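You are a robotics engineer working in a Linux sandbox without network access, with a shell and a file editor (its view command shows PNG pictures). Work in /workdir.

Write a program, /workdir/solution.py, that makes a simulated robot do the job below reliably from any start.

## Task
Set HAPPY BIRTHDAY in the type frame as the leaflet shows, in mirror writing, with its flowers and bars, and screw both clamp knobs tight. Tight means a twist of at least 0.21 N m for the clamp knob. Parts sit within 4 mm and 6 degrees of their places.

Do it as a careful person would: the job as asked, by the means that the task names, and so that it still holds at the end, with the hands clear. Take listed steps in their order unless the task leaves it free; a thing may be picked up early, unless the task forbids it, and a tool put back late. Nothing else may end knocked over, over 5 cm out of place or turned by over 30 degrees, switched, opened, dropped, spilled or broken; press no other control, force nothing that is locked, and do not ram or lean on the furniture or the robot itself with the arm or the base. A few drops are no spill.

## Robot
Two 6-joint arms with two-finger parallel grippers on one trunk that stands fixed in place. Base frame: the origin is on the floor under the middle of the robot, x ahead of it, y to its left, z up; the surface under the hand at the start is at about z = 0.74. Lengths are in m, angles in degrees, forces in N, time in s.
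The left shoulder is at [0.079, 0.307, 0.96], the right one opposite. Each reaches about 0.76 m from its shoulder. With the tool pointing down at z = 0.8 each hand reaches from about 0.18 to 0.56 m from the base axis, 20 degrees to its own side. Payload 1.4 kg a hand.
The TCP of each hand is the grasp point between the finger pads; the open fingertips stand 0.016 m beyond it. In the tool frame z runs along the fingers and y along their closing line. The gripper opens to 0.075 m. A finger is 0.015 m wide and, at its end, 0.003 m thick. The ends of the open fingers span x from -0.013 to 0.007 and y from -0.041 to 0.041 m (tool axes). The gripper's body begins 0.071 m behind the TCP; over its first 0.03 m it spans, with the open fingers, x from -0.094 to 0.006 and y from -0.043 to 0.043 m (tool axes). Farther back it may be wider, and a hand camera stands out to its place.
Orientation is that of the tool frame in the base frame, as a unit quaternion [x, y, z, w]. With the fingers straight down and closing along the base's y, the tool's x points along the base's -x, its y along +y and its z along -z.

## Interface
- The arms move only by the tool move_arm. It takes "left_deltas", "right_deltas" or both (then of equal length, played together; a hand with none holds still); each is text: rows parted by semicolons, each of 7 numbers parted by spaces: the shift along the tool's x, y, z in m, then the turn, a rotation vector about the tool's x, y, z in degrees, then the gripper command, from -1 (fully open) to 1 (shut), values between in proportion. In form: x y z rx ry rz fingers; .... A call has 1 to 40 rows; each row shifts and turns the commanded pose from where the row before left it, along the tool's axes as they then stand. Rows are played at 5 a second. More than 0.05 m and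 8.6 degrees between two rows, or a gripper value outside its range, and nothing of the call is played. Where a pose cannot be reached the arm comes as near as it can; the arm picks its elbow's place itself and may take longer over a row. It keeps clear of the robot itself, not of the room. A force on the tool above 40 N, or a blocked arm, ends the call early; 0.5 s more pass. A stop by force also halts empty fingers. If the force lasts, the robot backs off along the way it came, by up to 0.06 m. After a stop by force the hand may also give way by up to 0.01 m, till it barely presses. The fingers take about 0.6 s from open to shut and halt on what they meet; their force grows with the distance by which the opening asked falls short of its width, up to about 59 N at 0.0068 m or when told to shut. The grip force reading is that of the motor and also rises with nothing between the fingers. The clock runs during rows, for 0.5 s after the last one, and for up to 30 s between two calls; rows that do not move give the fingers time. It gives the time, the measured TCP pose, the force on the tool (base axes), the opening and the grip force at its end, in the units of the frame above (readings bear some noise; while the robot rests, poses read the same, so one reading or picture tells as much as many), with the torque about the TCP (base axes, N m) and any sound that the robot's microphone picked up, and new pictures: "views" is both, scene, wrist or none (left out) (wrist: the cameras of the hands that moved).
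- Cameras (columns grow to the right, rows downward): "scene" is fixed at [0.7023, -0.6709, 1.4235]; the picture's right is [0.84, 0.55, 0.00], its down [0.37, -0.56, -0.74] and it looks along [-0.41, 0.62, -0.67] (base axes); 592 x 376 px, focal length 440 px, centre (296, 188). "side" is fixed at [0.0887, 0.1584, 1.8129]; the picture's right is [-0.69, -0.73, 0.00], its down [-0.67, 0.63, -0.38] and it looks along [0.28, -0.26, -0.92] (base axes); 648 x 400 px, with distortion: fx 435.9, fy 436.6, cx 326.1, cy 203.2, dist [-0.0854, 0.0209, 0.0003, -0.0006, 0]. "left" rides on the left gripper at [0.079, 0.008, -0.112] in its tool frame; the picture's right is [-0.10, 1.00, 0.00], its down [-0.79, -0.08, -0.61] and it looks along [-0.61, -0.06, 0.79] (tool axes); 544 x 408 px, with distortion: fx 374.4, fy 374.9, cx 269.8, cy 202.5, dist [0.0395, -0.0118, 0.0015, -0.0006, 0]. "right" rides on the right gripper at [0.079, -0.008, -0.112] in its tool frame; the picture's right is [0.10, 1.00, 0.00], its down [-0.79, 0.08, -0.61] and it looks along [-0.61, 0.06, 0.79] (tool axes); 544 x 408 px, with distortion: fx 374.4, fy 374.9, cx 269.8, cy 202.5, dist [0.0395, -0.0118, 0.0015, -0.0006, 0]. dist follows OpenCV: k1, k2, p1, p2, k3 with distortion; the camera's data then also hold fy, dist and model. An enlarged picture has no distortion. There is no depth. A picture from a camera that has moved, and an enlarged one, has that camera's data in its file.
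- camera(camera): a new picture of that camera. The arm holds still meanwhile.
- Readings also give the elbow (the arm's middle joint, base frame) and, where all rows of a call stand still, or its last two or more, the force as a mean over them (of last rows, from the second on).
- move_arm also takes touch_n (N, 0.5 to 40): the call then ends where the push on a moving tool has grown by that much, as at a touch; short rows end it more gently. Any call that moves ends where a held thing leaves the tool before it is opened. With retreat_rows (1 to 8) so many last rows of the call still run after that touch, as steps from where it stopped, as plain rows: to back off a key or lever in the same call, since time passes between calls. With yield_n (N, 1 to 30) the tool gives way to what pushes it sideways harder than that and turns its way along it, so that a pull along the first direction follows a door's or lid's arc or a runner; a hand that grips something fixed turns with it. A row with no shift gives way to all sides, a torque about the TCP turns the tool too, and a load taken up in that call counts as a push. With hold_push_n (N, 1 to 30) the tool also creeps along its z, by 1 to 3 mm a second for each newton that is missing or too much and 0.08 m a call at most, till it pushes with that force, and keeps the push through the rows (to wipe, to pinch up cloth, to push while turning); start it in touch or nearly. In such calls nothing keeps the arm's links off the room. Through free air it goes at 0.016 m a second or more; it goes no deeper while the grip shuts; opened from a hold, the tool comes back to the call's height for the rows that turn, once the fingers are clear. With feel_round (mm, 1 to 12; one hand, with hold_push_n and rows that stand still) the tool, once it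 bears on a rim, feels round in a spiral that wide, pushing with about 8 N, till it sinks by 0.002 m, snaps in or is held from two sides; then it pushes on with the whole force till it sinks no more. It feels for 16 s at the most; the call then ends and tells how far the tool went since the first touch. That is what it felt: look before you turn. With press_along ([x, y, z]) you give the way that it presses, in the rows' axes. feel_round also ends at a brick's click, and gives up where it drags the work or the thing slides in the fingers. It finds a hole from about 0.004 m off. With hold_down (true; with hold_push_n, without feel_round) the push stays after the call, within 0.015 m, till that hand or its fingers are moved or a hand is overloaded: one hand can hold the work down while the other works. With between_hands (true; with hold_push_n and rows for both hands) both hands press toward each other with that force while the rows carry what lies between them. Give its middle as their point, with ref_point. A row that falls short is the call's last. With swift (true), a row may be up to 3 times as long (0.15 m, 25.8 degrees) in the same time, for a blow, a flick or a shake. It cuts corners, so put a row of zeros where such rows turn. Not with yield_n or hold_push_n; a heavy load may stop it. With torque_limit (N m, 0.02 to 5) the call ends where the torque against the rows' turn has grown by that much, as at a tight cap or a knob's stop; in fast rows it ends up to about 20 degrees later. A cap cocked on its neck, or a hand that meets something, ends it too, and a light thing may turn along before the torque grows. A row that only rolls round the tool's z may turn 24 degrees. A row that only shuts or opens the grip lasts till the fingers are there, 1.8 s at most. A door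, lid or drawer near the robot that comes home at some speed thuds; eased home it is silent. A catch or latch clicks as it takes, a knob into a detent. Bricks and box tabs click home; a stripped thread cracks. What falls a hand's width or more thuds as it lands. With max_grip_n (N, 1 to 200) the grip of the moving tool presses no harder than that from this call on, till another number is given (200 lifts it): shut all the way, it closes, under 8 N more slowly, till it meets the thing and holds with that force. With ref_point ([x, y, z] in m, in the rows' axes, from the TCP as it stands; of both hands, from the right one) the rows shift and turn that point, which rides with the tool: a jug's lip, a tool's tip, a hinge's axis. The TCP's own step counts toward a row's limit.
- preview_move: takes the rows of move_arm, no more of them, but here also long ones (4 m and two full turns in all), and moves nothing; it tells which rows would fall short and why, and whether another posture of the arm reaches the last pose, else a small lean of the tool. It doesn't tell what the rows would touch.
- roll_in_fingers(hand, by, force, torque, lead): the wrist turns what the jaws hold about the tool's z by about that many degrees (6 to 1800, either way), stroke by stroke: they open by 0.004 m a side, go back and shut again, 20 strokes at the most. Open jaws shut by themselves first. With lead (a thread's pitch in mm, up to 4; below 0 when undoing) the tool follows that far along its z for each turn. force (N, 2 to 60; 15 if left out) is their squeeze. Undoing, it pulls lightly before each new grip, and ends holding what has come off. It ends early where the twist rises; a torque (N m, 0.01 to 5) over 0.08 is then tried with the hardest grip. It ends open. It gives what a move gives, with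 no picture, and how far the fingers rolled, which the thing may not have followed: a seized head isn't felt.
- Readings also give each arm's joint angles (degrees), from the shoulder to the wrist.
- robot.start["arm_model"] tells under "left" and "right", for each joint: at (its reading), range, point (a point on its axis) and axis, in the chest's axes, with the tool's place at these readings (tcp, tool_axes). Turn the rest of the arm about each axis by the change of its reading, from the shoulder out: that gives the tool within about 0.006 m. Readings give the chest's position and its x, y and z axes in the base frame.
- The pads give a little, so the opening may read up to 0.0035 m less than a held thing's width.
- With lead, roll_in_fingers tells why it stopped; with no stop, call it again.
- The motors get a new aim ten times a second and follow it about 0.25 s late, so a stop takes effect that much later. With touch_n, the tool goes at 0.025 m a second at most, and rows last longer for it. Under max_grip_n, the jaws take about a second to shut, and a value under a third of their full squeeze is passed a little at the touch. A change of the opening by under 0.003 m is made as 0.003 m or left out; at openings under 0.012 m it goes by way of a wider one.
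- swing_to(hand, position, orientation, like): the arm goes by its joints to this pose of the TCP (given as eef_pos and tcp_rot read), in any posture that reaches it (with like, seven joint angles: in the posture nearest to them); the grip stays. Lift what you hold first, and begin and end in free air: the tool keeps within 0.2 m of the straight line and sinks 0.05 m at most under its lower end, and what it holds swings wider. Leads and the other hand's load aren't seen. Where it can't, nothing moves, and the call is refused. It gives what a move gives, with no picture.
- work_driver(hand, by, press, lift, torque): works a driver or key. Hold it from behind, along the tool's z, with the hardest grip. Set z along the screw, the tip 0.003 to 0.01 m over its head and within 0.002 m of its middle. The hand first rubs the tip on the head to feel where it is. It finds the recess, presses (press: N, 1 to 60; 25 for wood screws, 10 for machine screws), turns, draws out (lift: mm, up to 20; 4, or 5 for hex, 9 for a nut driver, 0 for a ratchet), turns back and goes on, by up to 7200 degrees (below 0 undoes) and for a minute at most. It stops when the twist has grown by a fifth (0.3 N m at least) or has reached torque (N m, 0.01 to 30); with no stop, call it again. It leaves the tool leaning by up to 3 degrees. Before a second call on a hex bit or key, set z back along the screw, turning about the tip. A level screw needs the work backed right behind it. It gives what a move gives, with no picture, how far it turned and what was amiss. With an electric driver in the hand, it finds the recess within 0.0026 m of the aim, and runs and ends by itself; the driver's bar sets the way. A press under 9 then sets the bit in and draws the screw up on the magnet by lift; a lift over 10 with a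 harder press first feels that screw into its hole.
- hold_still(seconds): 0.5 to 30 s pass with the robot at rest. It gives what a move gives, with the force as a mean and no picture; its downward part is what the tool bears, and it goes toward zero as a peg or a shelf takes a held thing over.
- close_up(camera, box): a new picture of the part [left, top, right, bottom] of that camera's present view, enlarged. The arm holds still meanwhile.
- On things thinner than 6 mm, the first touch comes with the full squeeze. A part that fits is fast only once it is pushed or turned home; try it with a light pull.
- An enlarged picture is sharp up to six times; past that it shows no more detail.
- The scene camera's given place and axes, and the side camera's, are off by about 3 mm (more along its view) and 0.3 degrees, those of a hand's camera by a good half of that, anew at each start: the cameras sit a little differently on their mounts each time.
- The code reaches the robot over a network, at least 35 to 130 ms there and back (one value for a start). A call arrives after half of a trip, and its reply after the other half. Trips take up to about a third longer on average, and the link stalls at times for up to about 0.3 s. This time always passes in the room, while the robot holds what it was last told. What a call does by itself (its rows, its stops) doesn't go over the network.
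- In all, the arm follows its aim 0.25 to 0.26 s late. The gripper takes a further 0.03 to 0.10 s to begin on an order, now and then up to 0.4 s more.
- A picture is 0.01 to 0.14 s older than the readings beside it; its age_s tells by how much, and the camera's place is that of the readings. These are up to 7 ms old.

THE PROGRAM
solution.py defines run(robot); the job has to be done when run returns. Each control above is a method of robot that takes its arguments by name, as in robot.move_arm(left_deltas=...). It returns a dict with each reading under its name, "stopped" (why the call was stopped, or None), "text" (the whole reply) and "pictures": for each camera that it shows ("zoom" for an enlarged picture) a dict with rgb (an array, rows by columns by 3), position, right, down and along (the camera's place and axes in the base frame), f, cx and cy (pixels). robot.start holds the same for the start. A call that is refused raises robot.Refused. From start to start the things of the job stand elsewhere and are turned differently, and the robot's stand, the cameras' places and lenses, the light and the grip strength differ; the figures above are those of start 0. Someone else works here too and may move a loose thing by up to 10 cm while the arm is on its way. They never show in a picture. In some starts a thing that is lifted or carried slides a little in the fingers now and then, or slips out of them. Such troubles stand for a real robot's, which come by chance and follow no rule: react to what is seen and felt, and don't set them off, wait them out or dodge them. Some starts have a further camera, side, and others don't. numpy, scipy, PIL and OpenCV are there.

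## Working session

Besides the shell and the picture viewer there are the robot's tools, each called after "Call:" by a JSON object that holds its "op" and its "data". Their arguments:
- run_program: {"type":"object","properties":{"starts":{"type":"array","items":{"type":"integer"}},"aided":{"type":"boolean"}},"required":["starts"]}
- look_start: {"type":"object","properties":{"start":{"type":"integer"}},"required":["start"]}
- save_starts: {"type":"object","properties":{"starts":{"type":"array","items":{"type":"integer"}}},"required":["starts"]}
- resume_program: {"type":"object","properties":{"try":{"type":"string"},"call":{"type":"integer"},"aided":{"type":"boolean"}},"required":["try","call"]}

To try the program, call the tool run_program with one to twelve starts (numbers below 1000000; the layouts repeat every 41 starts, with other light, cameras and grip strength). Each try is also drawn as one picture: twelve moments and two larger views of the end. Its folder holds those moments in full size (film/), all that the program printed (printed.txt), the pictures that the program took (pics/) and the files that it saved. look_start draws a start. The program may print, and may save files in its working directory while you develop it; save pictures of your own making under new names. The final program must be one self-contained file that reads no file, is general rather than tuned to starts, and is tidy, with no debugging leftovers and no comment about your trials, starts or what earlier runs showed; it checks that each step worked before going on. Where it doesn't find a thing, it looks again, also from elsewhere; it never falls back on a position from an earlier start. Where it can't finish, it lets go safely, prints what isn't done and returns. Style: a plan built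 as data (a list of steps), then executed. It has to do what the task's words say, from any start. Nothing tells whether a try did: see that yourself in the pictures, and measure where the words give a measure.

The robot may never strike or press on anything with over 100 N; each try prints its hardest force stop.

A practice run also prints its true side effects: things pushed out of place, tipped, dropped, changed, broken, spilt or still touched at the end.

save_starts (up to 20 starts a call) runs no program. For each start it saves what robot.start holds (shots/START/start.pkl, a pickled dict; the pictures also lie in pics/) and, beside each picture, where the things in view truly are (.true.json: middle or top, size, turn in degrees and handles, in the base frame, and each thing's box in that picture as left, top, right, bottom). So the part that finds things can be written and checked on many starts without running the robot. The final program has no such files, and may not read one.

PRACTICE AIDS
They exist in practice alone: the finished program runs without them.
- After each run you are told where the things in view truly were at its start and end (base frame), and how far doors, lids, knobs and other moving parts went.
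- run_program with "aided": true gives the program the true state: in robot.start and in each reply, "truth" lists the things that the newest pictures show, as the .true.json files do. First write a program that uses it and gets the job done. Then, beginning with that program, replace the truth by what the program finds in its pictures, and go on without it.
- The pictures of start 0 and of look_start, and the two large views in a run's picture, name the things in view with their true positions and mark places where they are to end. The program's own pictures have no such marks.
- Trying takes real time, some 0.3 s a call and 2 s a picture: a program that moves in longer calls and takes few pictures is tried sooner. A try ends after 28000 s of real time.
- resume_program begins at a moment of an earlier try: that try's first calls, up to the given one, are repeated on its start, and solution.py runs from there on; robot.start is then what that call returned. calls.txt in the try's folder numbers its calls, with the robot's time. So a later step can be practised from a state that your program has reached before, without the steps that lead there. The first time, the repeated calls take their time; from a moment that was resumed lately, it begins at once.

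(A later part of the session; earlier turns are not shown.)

View /workdir/tmp/a.png

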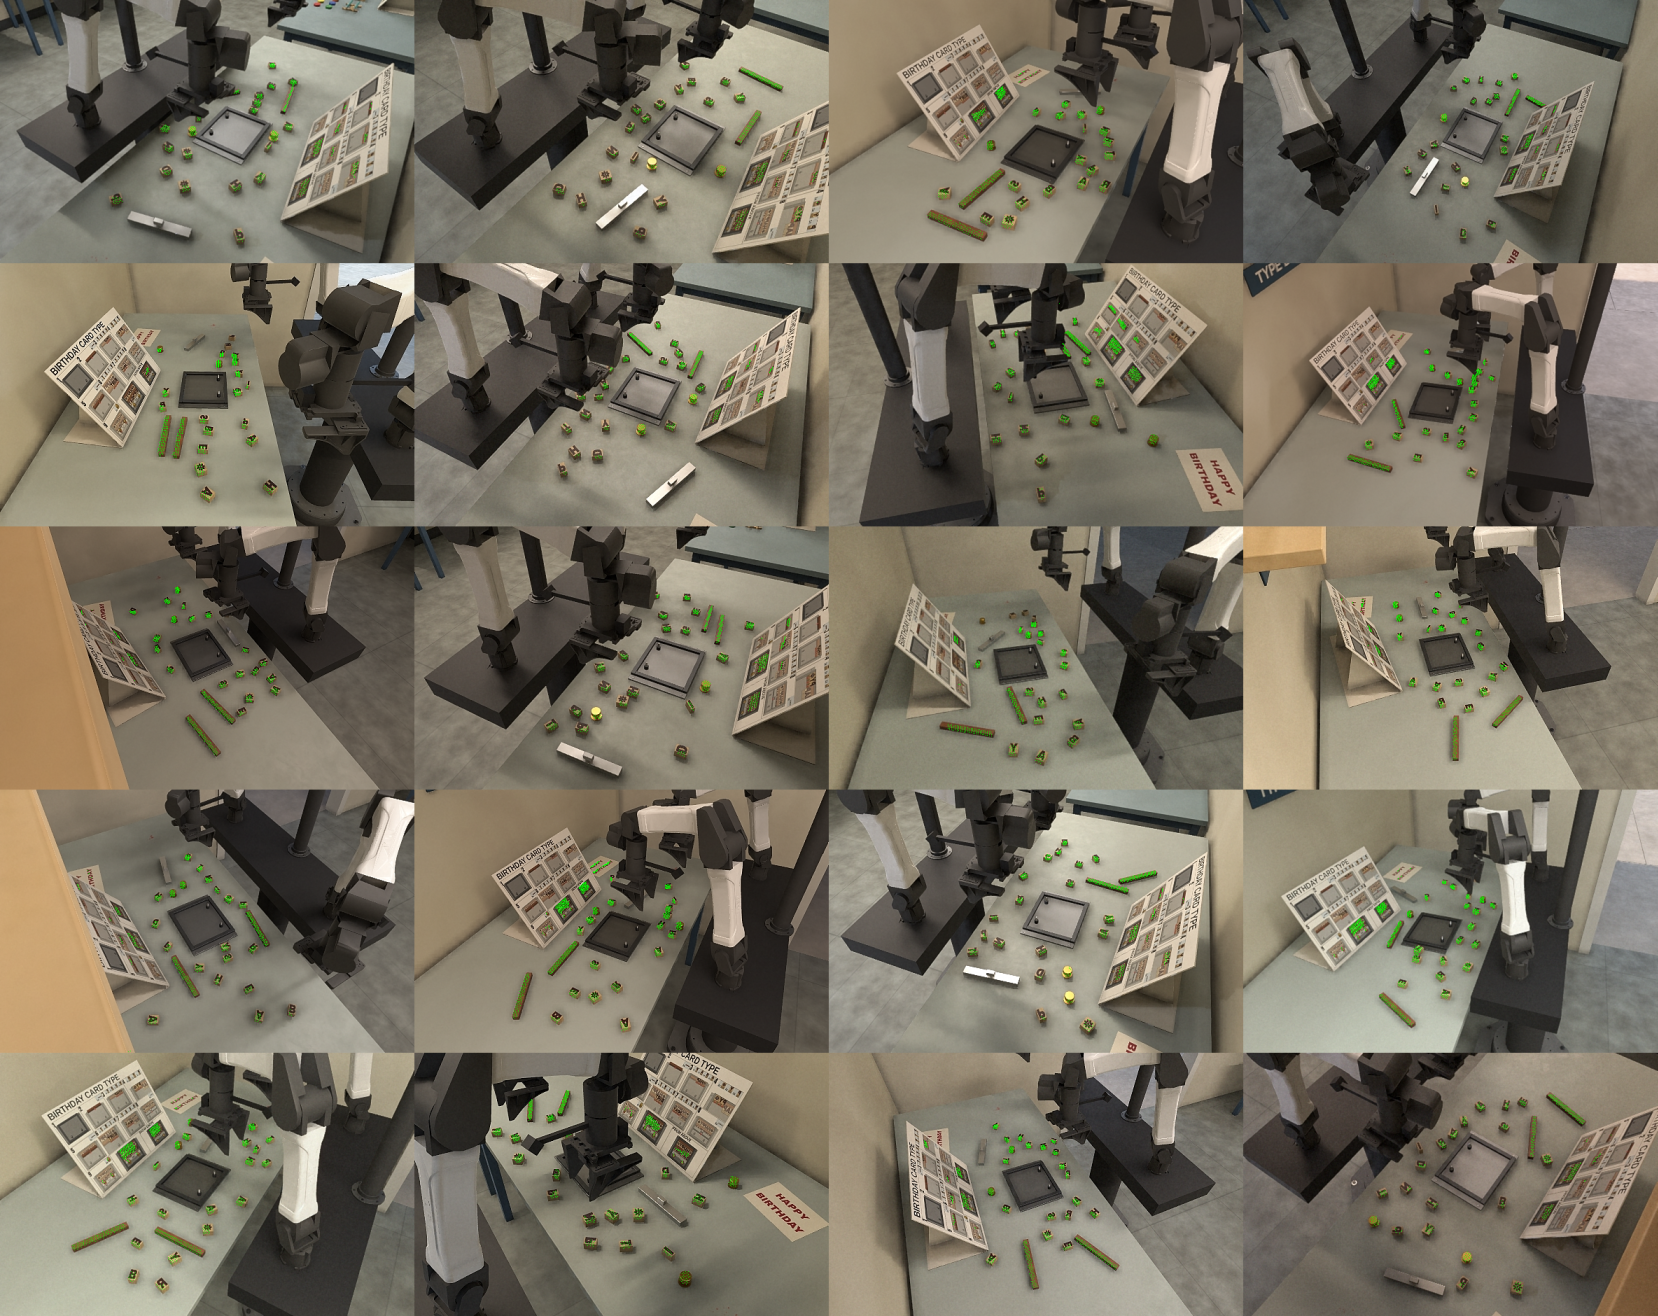

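```bash
cd /workdir; wc -l src/*.py dev/*.py; cat src/a_geo.py src/b_shapes.py
```

```text
   184 src/a_geo.py
   207 src/b_shapes.py
   393 src/c_vision.py
   372 src/d_world.py
   260 src/e_arm.py
   411 src/f_plan.py
   617 src/g_job.py
    39 dev/again.py
    19 dev/ckpt.py
    21 dev/drop.py
    27 dev/e1.py
    58 dev/e2.py
    45 dev/e3.py
    31 dev/e4.py
    26 dev/e5.py
    13 dev/findonly.py
     9 dev/full.py
    61 dev/kin.py
    17 dev/load.py
     6 dev/mkstates.py
    15 dev/mont.py
    31 dev/ortho.py
    56 dev/rec.py
    42 dev/replay.py
    14 dev/resume.py
    62 dev/shapes.py
    96 dev/trk.py
    24 dev/x1.py
     7 dev/x2.py
    22 dev/x3.py
    19 dev/x4.py
    13 dev/x5.py
    68 dev/x6.py
    13 dev/x7.py
    21 dev/x8.py
  3319 total
"""Set HAPPY BIRTHDAY in the type frame as the leaflet shows and screw both clamp knobs tight.

The job is a list of steps (PLAN, at the end of the file). Every picture feeds one filter that
holds the places of the things and the errors of the arms; every move is aimed through it.
"""
import itertools
from collections import Counter
from contextlib import suppress
from dataclasses import dataclass

import cv2
import numpy as np
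from scipy.spatial import ConvexHull
from scipy.spatial.transform import Rotation

MM, DEG = 1e-3, np.pi / 180
X, Y, Z = np.eye(3)
TABLE = 0.74
WORK_AREA = np.array([[0.12, -0.65], [0.88, 0.70]])


# ---------------------------------------------------------------- poses

def unit(v):
    return v / np.linalg.norm(v, axis=-1, keepdims=True)


def rot(v):
    return cv2.Rodrigues(np.array(v, float))[0]


def rotvec(R):
    return Rotation.from_matrix(R).as_rotvec()


def skew(v):
    return np.array([[0, -v[2], v[1]], [v[2], 0, -v[0]], [-v[1], v[0], 0]])


def pose(R, p=(0, 0, 0)):
    T = np.eye(4)
    T[:3, :3], T[:3, 3] = R, p
    return T


def shift(p):
    return pose(np.eye(3), p)


def turn(v, about=np.zeros(3)):
    R = rot(v)
    return pose(R, about - R @ about)


def flat(x, y, yaw, z=TABLE):
    return pose(rot(yaw * Z), (x, y, z))


def inv(T):
    return pose(T[:3, :3].T, -T[:3, :3].T @ T[:3, 3])


def apply(T, points):
    return points @ T[:3, :3].T + T[:3, 3]


def nudge(T, d):
    """T shifted by d[:3] and turned by d[3:] about its own origin, in base axes."""
    return pose(rot(d[3:]) @ T[:3, :3], T[:3, 3] + d[:3])


def offset(A, B):
    """The nudge that takes A to B."""
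    return np.r_[B[:3, 3] - A[:3, 3], rotvec(B[:3, :3] @ A[:3, :3].T)]


def carry(d):
    """Matrix that takes a nudge over to a point d further on the same body."""
    A = np.eye(6)
    A[:3, 3:] = -skew(d)
    return A


def heading(T):
    return np.arctan2(T[1, 0] - T[0, 1], T[0, 0] + T[1, 1])


def spread(mm, degrees):
    return np.r_[np.ones(3) * mm * MM, np.ones(3) * degrees * DEG]


def grid(*axes):
    return np.stack(np.meshgrid(*axes, indexing='ij'), -1).reshape(-1, len(axes))


# ---------------------------------------------------------------- kinematics

SIDE = {'left': 1, 'right': -1}
LOW = np.array([-148, -88, 2, -88, 2, -118]) * DEG
HIGH = np.array([173, 118, 175, 88, 178, 118]) * DEG
UPPER_ARM, FOREARM, BEND = 0.264, np.hypot(0.245, 0.06), np.arctan2(0.06, 0.245)


def shoulder(hand):
    return np.array([0.06, 0.3 * SIDE[hand], 0.96])


def remoteness(points):
    """How far these points lie from the nearer shoulder, seen from above."""
    return np.min([np.linalg.norm((points - shoulder(hand))[..., :2], axis=-1) for hand in SIDE], 0)


def chain(hand, q):
    """The tool's pose, and a point on each joint and its axis."""
    s = SIDE[hand]
    points = shoulder(hand) + [[0, 0, 0], [.02, 0, 0], [.02, 0, .264], [-.04, 0, .509], [-.04, 0, .583], [-.04, 0, .583]]
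    axes = np.array([-s * Z, Y, Y, Y, -s * X, Y])
    tool = pose(np.array([X, s * Z, -s * Y]).T, points[5] + [0.044, -0.1663 * s, 0])
    M = np.eye(4)
    for j in range(6):
        step = turn(axes[j] * q[j], points[j])
        points[j], axes[j] = apply(M, points[j]), M[:3, :3] @ axes[j]
        M = M @ step
    return M @ tool, points, axes


def fk(hand, q):
    """The tool's pose for joint angles, or a stack of poses for a stack of them."""
    s, (azimuth, lift, elbow, wrist, swivel, roll) = SIDE[hand], np.moveaxis(q, -1, 0)[..., None]
    out, pitch = np.cos(azimuth) * X - s * np.sin(azimuth) * Y, lift + elbow + wrist

    def ray(angle):
        return np.sin(angle) * out + np.cos(angle) * Z

    z, zero = np.sin(swivel) * ray(pitch) - s * np.cos(swivel) * np.cross(Z, out), ray(pitch + np.pi / 2)
    x = np.cos(roll) * zero - s * np.sin(roll) * np.cross(z, zero)
    p = shoulder(hand) + 0.02 * out + UPPER_ARM * ray(lift) + FOREARM * ray(lift + elbow - BEND) + 0.074 * ray(pitch) + 0.044 * x + 0.1663 * z
    T = np.zeros(z.shape[:-1] + (4, 4))
    T[..., :3, :], T[..., 3, 3] = np.stack([x, np.cross(z, x), z, p], -1), 1
    return T


def jacobian(hand, q):
    T, points, axes = chain(hand, q)
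    return np.vstack([np.cross(axes, T[:3, 3] - points).T, axes.T])


def ik(hand, T):
    """Joint angles for a pose or a stack of poses; out of reach, the elbow comes out straight."""
    s, x, z = SIDE[hand], T[..., :3, 0], T[..., :3, 2]
    wrist = T[..., :3, 3] - 0.044 * x - 0.1663 * z - shoulder(hand)
    azimuth = np.arctan2(wrist[..., 1], wrist[..., 0])
    out = np.stack([np.cos(azimuth), np.sin(azimuth), 0 * azimuth], -1)
    pitch = np.arctan2((z * out).sum(-1), z[..., 2]) % (2 * np.pi)
    swivel = np.arccos(np.clip(-s * np.cross(out, z)[..., 2], -1, 1))
    r = (wrist * out).sum(-1) - 0.02 - 0.074 * np.sin(pitch)
    h = wrist[..., 2] - 0.074 * np.cos(pitch)
    elbow = np.arccos(np.clip((r * r + h * h - UPPER_ARM ** 2 - FOREARM ** 2) / (2 * UPPER_ARM * FOREARM), -1, 1))
    lift = np.arctan2(r, h) - np.arctan2(FOREARM * np.sin(elbow), UPPER_ARM + FOREARM * np.cos(elbow))
    zero = np.cos(pitch)[..., None] * out - np.sin(pitch)[..., None] * Z
    roll = -s * np.arctan2((np.cross(zero, x) * z).sum(-1), (zero * x).sum(-1))
    return np.stack([-s * azimuth, lift, elbow + BEND, pitch - lift - elbow - BEND, swivel, roll], -1)


def strain(q):
    """A cost that grows toward the joint limits and a straight elbow; infinite past them."""
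    limit = np.minimum(q - LOW, HIGH - q).min(-1) / DEG
    elbow = (q[..., 2] - BEND) / DEG
    cost = (np.maximum(0, 14 - limit) / 7) ** 2 + (np.maximum(0, 65 - elbow) / 20) ** 2
    return np.where((limit > 5) & (elbow > 16), cost, np.inf)


def weight_torques(hand, q, load):
    T, points, axes = chain(hand, q)
    centres = np.vstack([(points[1:4] + points[2:5]) / 2, apply(T, np.array([[-.044, 0, -.13], [-.03, 0, -.085], [0, 0, .02]]))])
    weights = np.array([11.8, 9.8, 4.4, 3.4, 5.9, load])
    return np.array([np.cross(Z, weights[max(j - 1, 0):] @ (centres[max(j - 1, 0):] - points[j])) @ axes[j] for j in range(6)])


def downward(p, yaw=0.0, lean=0.0):
    """A tool pose with the fingers down, turned by yaw, its tips swung away from its camera by lean."""
    return pose(rot(yaw * Z) @ rot(-lean * Y) @ np.diag([-1.0, 1, -1]), p)


# ---------------------------------------------------------------- shapes

WARM, INK, ANY, NONE = range(4)
DEPTH, WOOD, RELIEF = 29.9 * MM, 20.4 * MM, 22.7 * MM
WIDTH = dict(zip('*HAPYBIRTDSEN', np.array([27, 22, 24, 19, 23, 20, 12, 21.4, 18, 21, 19.5, 18.5, 23.4]) * MM))
GLYPHS = {
    'H': '-9.7,-12.5 -3.5,-12.5 -3.5,-3.2 3.5,-3.2 3.5,-12.5 9.7,-12.5 9.7,12.5 3.5,12.5 3.5,3.3 -3.5,3.3 -3.5,12.5 -9.7,12.5',
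    'A': '-10.8,-12.5 -4.4,-12.5 -3.5,-9.1 3.5,-9.1 4.4,-12.5 10.8,-12.5 3.7,12.5 -3.7,12.5|0,5.5 2.2,-3.3 -2.2,-3.3',
    'P': '-8.2,4 -7.5,-.5 -5.6,-3.2 -2.6,-4.4 2.1,-4.4 2.1,-12.5 8.2,-12.5 8.2,12.5 -2.6,12.5 -5.6,11.3 -7.5,8.6'
         '|2.1,6.6 2.1,1.4 -1,1.4 -2.1,4 -1,6.6',
    'Y': '-3,-12.5 3,-12.5 3,-2.6 10.1,12.5 3.6,12.5 0,4.4 -3.6,12.5 -10.1,12.5 -3,-2.6',
    'B': '-5.5,.6 -8,-2 -8.7,-5.5 -7.7,-9.9 -4.2,-12.5 8.7,-12.5 8.7,12.5 -3.6,12.5 -7.4,10 -8.3,6 -7.6,2.7'
         '|2.7,7 2.7,2.8 -1.4,2.8 -2.2,4.9 -1.4,7|2.7,-2.5 2.7,-6.6 -1.9,-6.6 -2.8,-4.5 -1.9,-2.5',
    'I': '-3.1,-12.5 3.1,-12.5 3.1,12.5 -3.1,12.5',
    'R': '-9.2,-12.5 -2.5,-12.5 .6,-3.6 3.1,-3.6 3.1,-12.5 9.2,-12.5 9.2,12.5 -3.2,12.5 -6.5,11 -8.5,7.6 -8.8,3.5 -7.6,-.1 -5.5,-2.7'
         '|3.1,6.4 3.1,2.3 -1.6,2.3 -2.7,4.3 -1.6,6.4',
    'T': '-2.6,-12.5 2.6,-12.5 2.6,6 7.7,6 7.7,12.5 -7.7,12.5 -7.7,6 -2.6,6',
    'D': '-9.2,0 -8.6,-5 -6.8,-9.1 -3.7,-11.6 1,-12.5 9.2,-12.5 9.2,12.5 1,12.5 -3.7,11.6 -6.8,9.1 -8.6,5'
         '|3,6.5 3,-6.5 0,-6.4 -2.1,-4.7 -2.8,0 -2.1,4.7 0,6.4',
    'S': '0,12.5 -4,11.8 -7,9.5 -8.3,3.9 -3,3.9 -2,6.4 1,6.7 2.2,5 1,3.9 -5,1.6 -7.4,-1 -8.1,-5 -6.9,-9.5 -4,-11.8 0,-12.5 '
         '3.8,-11.8 6.8,-9.3 7.9,-4.4 2.6,-4.4 1.4,-6.9 -1.6,-6.9 -2.3,-5.1 -.8,-4 5,-2.1 7.7,.6 8.3,4.5 6.9,9.6 4,11.9',
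    'E': '8,-12.5 8,12.5 -7.7,12.5 -7.7,6.4 2.2,6.4 2.2,3.1 -6.2,3.1 -6.2,-2.8 2.2,-2.8 2.2,-6.4 -8,-6.4 -8,-12.5',
    'N': '-10.3,-12.5 -4.4,-12.5 4.2,.5 4.2,-12.5 10.3,-12.5 10.3,12.5 4.4,12.5 -4.2,-.5 -4.2,12.5 -10.3,12.5',
}
TWO_WAYS = {'*', 'H', 'I', 'S', 'N', 'bar', 'clamp'}
LONG = ('bar', 'clamp')
BAR = np.array([162, 18, 15]) * MM
CLAMP, HANDLE = np.array([162, 23.5, 14.8]) * MM, np.array([23.7, 11.7, 14]) * MM
KNOB_RADIUS, KNOB_HEAD, KNOB_TOP, FLANGE_RADIUS, FLANGE_TOP = np.array([12.5, 12, 22.7, 13.9, 1.5]) * MM
INSIDE = np.array([74.4, 81.9]) * MM
BED, RAIL, RAIL_TOP, POST_TOP, STUD_TOP = np.array([5.7, 12.4, 15.2, 18.9, 31]) * MM
STUDS = np.array([[-55.2, -50], [-55.2, 50]]) * MM
LEAFLET, LEAFLET_LEAN = np.array([0.42, 0.297]), 30 * DEG


def rectangle(length, width, centre=(0, 0)):
    return np.array([[-1, -1], [1, -1], [1, 1], [-1, 1]]) * [length / 2, width / 2] + centre


def circle(radius, centre=(0, 0), n=16):
    t = np.arange(n) * 2 * np.pi / n
    return np.c_[np.cos(t), np.sin(t)] * radius / np.cos(np.pi / n) + centre


def glyph(kind):
    """Outlines of a block's raised mirror letter, each with the ink on its left."""
    if kind == '*':
        petal = (circle(0.95, n=10) * [3.9, 2.25] + [7.7, 0]) * MM
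        return [petal @ rot(k * np.pi / 4 * Z)[:2, :2] for k in range(8)]
    loops = [np.array([p.split(',') for p in text.split()], np.float32) for text in GLYPHS[kind].split('|')]
    return [p[::1 if (cv2.contourArea(p, True) > 0) == (k == 0) else -1].astype(float) * MM for k, p in enumerate(loops)]


def prism(outline, low, high):
    return np.array([[*p, z] for z in (low, high) for p in outline])


def prism_edges(outline, low, high, look, step):
    """Rows of: point, stride, the normals of both faces, and how it looks as an outline and as a crease."""
    rows, crease = [], NONE if look == INK else ANY
    ahead = np.roll(outline, -1, 0) - outline
    outward = unit(np.c_[ahead[:, 1], -ahead[:, 0], 0 * ahead[:, 0]])
    for i, (a, side, normal) in enumerate(zip(outline, ahead, outward)):
        lines = [([*a, z], [*side, 0], up, crease) for z, up in ((low, -Z), (high, Z))]
        if look != INK:
            lines.append(([*a, low], (high - low) * Z, outward[i - 1], crease if len(outline) == 4 else NONE))
        for start, span, other, inner in lines:
            n = max(1, round(np.linalg.norm(span) / step))
            stride = np.array(span) / n
            rows += [[*(start + stride * (k + 0.5)), *stride, *other, *normal, look, inner] for k in range(n)]
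    return np.array(rows)


class Solids:
    """Convex bodies, each as the planes of its faces."""

    def __init__(self, bodies):
        self.bodies = list(bodies)
        self.planes = np.vstack(self.bodies + [np.zeros((0, 4))])
        self.starts = np.cumsum([0] + [len(b) for b in self.bodies])[:-1]

    @staticmethod
    def around(*corner_sets):
        return Solids(np.unique(ConvexHull(c).equations.round(7), axis=0) for c in corner_sets)

    @staticmethod
    def join(many):
        return Solids(b for solids in many for b in solids.bodies)

    def at(self, T):
        M = inv(T)
        return Solids(b @ M for b in self.bodies)

    def gap(self, points):
        """How far each point is from the nearest body; below zero inside."""
        if not self.bodies:
            return np.ones(len(points))
        return np.maximum.reduceat(points @ self.planes[:, :3].T + self.planes[:, 3], self.starts, 1).min(1)

    def hide(self, points, eye, grow):
        """Which points are hidden from the eye."""
        if not self.bodies:
            return np.zeros(len(points), bool)
        out = points @ self.planes[:, :3].T + self.planes[:, 3] - grow
        rate = (eye - points) @ self.planes[:, :3].T + 1e-12
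        enter = np.maximum.reduceat(np.where(rate < 0, -out / rate, 0), self.starts, 1)
        leave = np.minimum.reduceat(np.where(rate > 0, -out / rate, 1), self.starts, 1)
        return (leave > np.maximum(enter, 0)).any(1)


class Shape:
    def __init__(self, prisms, look, step, letter=(), inner=()):
        self.hulls = [prism(*p) for p in (*prisms, *inner)]
        self.letter = [prism(loop, z, z)[:len(loop)] for z in (WOOD, RELIEF) for loop in letter]
        self.solids = Solids.around(*self.hulls)
        self.corners = np.vstack(self.hulls)
        self.radius = np.linalg.norm(self.corners, axis=1).max()
        self.middle = (self.corners.min(0) + self.corners.max(0)) / 2
        self.edges = np.vstack([prism_edges(*p, look, step) for p in prisms] + [prism_edges(loop, WOOD, RELIEF, INK, step) for loop in letter])


def frame_prisms():
    (x, y), r = INSIDE, RAIL
    parts = [(rectangle(2 * (x + r), 222.4 * MM), 0, BED)]
    for s, stud in zip((-1, 1), STUDS):
        parts += [(rectangle(r, 2 * (y + r), (s * (x + r / 2), 0)), BED, RAIL_TOP),
                  (rectangle(2 * x, r, (0, s * (y + r / 2))), BED, RAIL_TOP),
                  (circle(6.9 * MM, stud, 10), BED, POST_TOP), (circle(2.3 * MM, stud, 6), POST_TOP, STUD_TOP)]
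    return parts


SHAPES = {kind: Shape([(rectangle(width, DEPTH), 0, WOOD)], WARM, 3 * MM, glyph(kind)) for kind, width in WIDTH.items()}
SHAPES['bar'] = Shape([(rectangle(*BAR[:2]), 0, BAR[2])], WARM, 4 * MM)
SHAPES['clamp'] = Shape([(rectangle(*CLAMP[:2]), 0, CLAMP[2]), (rectangle(*HANDLE[:2]), CLAMP[2], CLAMP[2] + HANDLE[2])], ANY, 4 * MM)
SHAPES['knob'] = Shape([(circle(FLANGE_RADIUS), 0, FLANGE_TOP), (circle(KNOB_RADIUS), KNOB_HEAD, KNOB_TOP)], WARM, 4 * MM,
                       inner=[(circle(6.5 * MM, n=8), FLANGE_TOP, KNOB_HEAD)])
SHAPES['frame'] = Shape(frame_prisms(), ANY, 8 * MM)
EASEL = Solids.around(np.array([[x, y, z] for y in np.array([-1, 1]) * (LEAFLET[0] / 2 + 0.005) for x, z in
                                ((-0.003, 0), (0.15, 0), (0.15, 0.265))]))


def lying(kind, R):
    """The pose in which a thing, turned by R, touches a level floor, with its middle over the origin."""
    shape = SHAPES[kind]
    return pose(R, -(R @ shape.middle) * [1, 1, 0] - (np.vstack([shape.corners, *shape.letter]) @ R[2]).min() * Z)


def attitudes(kind):
    """The ways in which a thing can lie: how many quarter turns from upright, and the turn."""
    quarters = [0 * X, X, -X, 2 * X] + [Y, -Y] * (kind in WIDTH)
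    return [(int(abs(q).sum()) % (2 if kind == 'bar' else 4), rot(q * np.pi / 2)) for q in quarters]


FINGERTIP = 0.016
FINGER = np.array([[x, y, z] for z, back, thick in ((FINGERTIP, -.004, .003), (-.006, -.026, .007), (-.05, -.07, .03))
                   for x in (back, .006) for y in (0, thick)])


def outline_points(corners, step):
    """Points on the edges of a convex body."""
    faces = np.unique(ConvexHull(corners).equations.round(7), axis=0)
    on = (abs(corners @ faces[:, :3].T + faces[:, 3]) < 1e-6).astype(int)
    return np.unique(np.vstack([np.linspace(corners[a], corners[b], int(np.linalg.norm(corners[a] - corners[b]) / step) + 2)
                                for a, b in np.argwhere(np.triu(on @ on.T, 1) >= 2)]).round(5), axis=0)


FINGER_POINTS = np.vstack([outline_points(FINGER[:8], 5 * MM), outline_points(FINGER[4:], 15 * MM)])
PALM = prism(rectangle(0.1, 0.094, (-0.044, 0)), -0.12, -0.069)
CAMERA_POINTS = outline_points(prism(rectangle(0.028, 0.03, (0.084, 0)), -0.135, -0.102), 0.02)
HAND_POINTS = np.vstack([outline_points(PALM, 0.025), CAMERA_POINTS, np.linspace([0.025, 0, -0.12], [0.05, 0, -0.12], 2),
                         prism(circle(0.04, (-0.044, 0), 8), -0.2, -0.14)])


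def hand_points(*openings):
    return np.vstack([HAND_POINTS] + [(FINGER_POINTS + Y * w / 2) * [1, s, 1] for w in openings for s in (-1, 1)])


STAND_EDGE, STAND_HEIGHTS = 0.14, (0.8, 0.85)
SHY_POINTS = np.vstack([np.linspace(*ends, 4) for s in (-1, 1) for ends in (
    ([0, .022 * s, .009], [0, .04 * s, -.057]), ([0, .04 * s, -.057], [-.085, .045 * s, -.059]), ([.088, .008 * s, -.126], [0, 0, -.144]))])


def stand_gap(tools):
    """How much nearer to the robot's plate and shoulders the arm would go from each of these tool poses."""
    x, y, z = np.moveaxis(tools[..., :3, :3] @ SHY_POINTS.T + tools[..., :3, 3:], -2, 0)
    ahead, off = x - STAND_EDGE, np.maximum(STAND_HEIGHTS[0] - z, z - STAND_HEIGHTS[1])
    plate = np.hypot(np.maximum(ahead, 0), np.maximum(off, 0)) + np.minimum(np.maximum(ahead, off), 0)
    return np.minimum(plate, np.hypot(x - 0.06, abs(y) - 0.3) - 0.052).min(-1) - 0.034


def raised(tools, lift):
    """Tool poses lifted; near the robot's plate also drawn away from it, along the fingers' faces."""
    tools = shift(lift * Z) @ tools
    away = unit(np.cross(tools[..., :3, 1], Z) + 1e-9)
    away *= np.sign(away[..., :1])
    tools[..., :3, 3] += away * np.clip((0.025 - stand_gap(tools)) * away[..., 0] * 1.5, 0, min(0.8 * lift, 0.03))[..., None]
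    return tools


def hand_camera(side):
    u, _, w = np.linalg.svd([[-.0972 * side, -.787, -.6095], [.9953, -.0768 * side, -.06 * side], [0, -.6125, .7905]])
    return pose(u @ w, [0.0789, 0.008 * side, -0.1125])


HAND_CAMERA = {hand: hand_camera(side) for hand, side in SIDE.items()}
```

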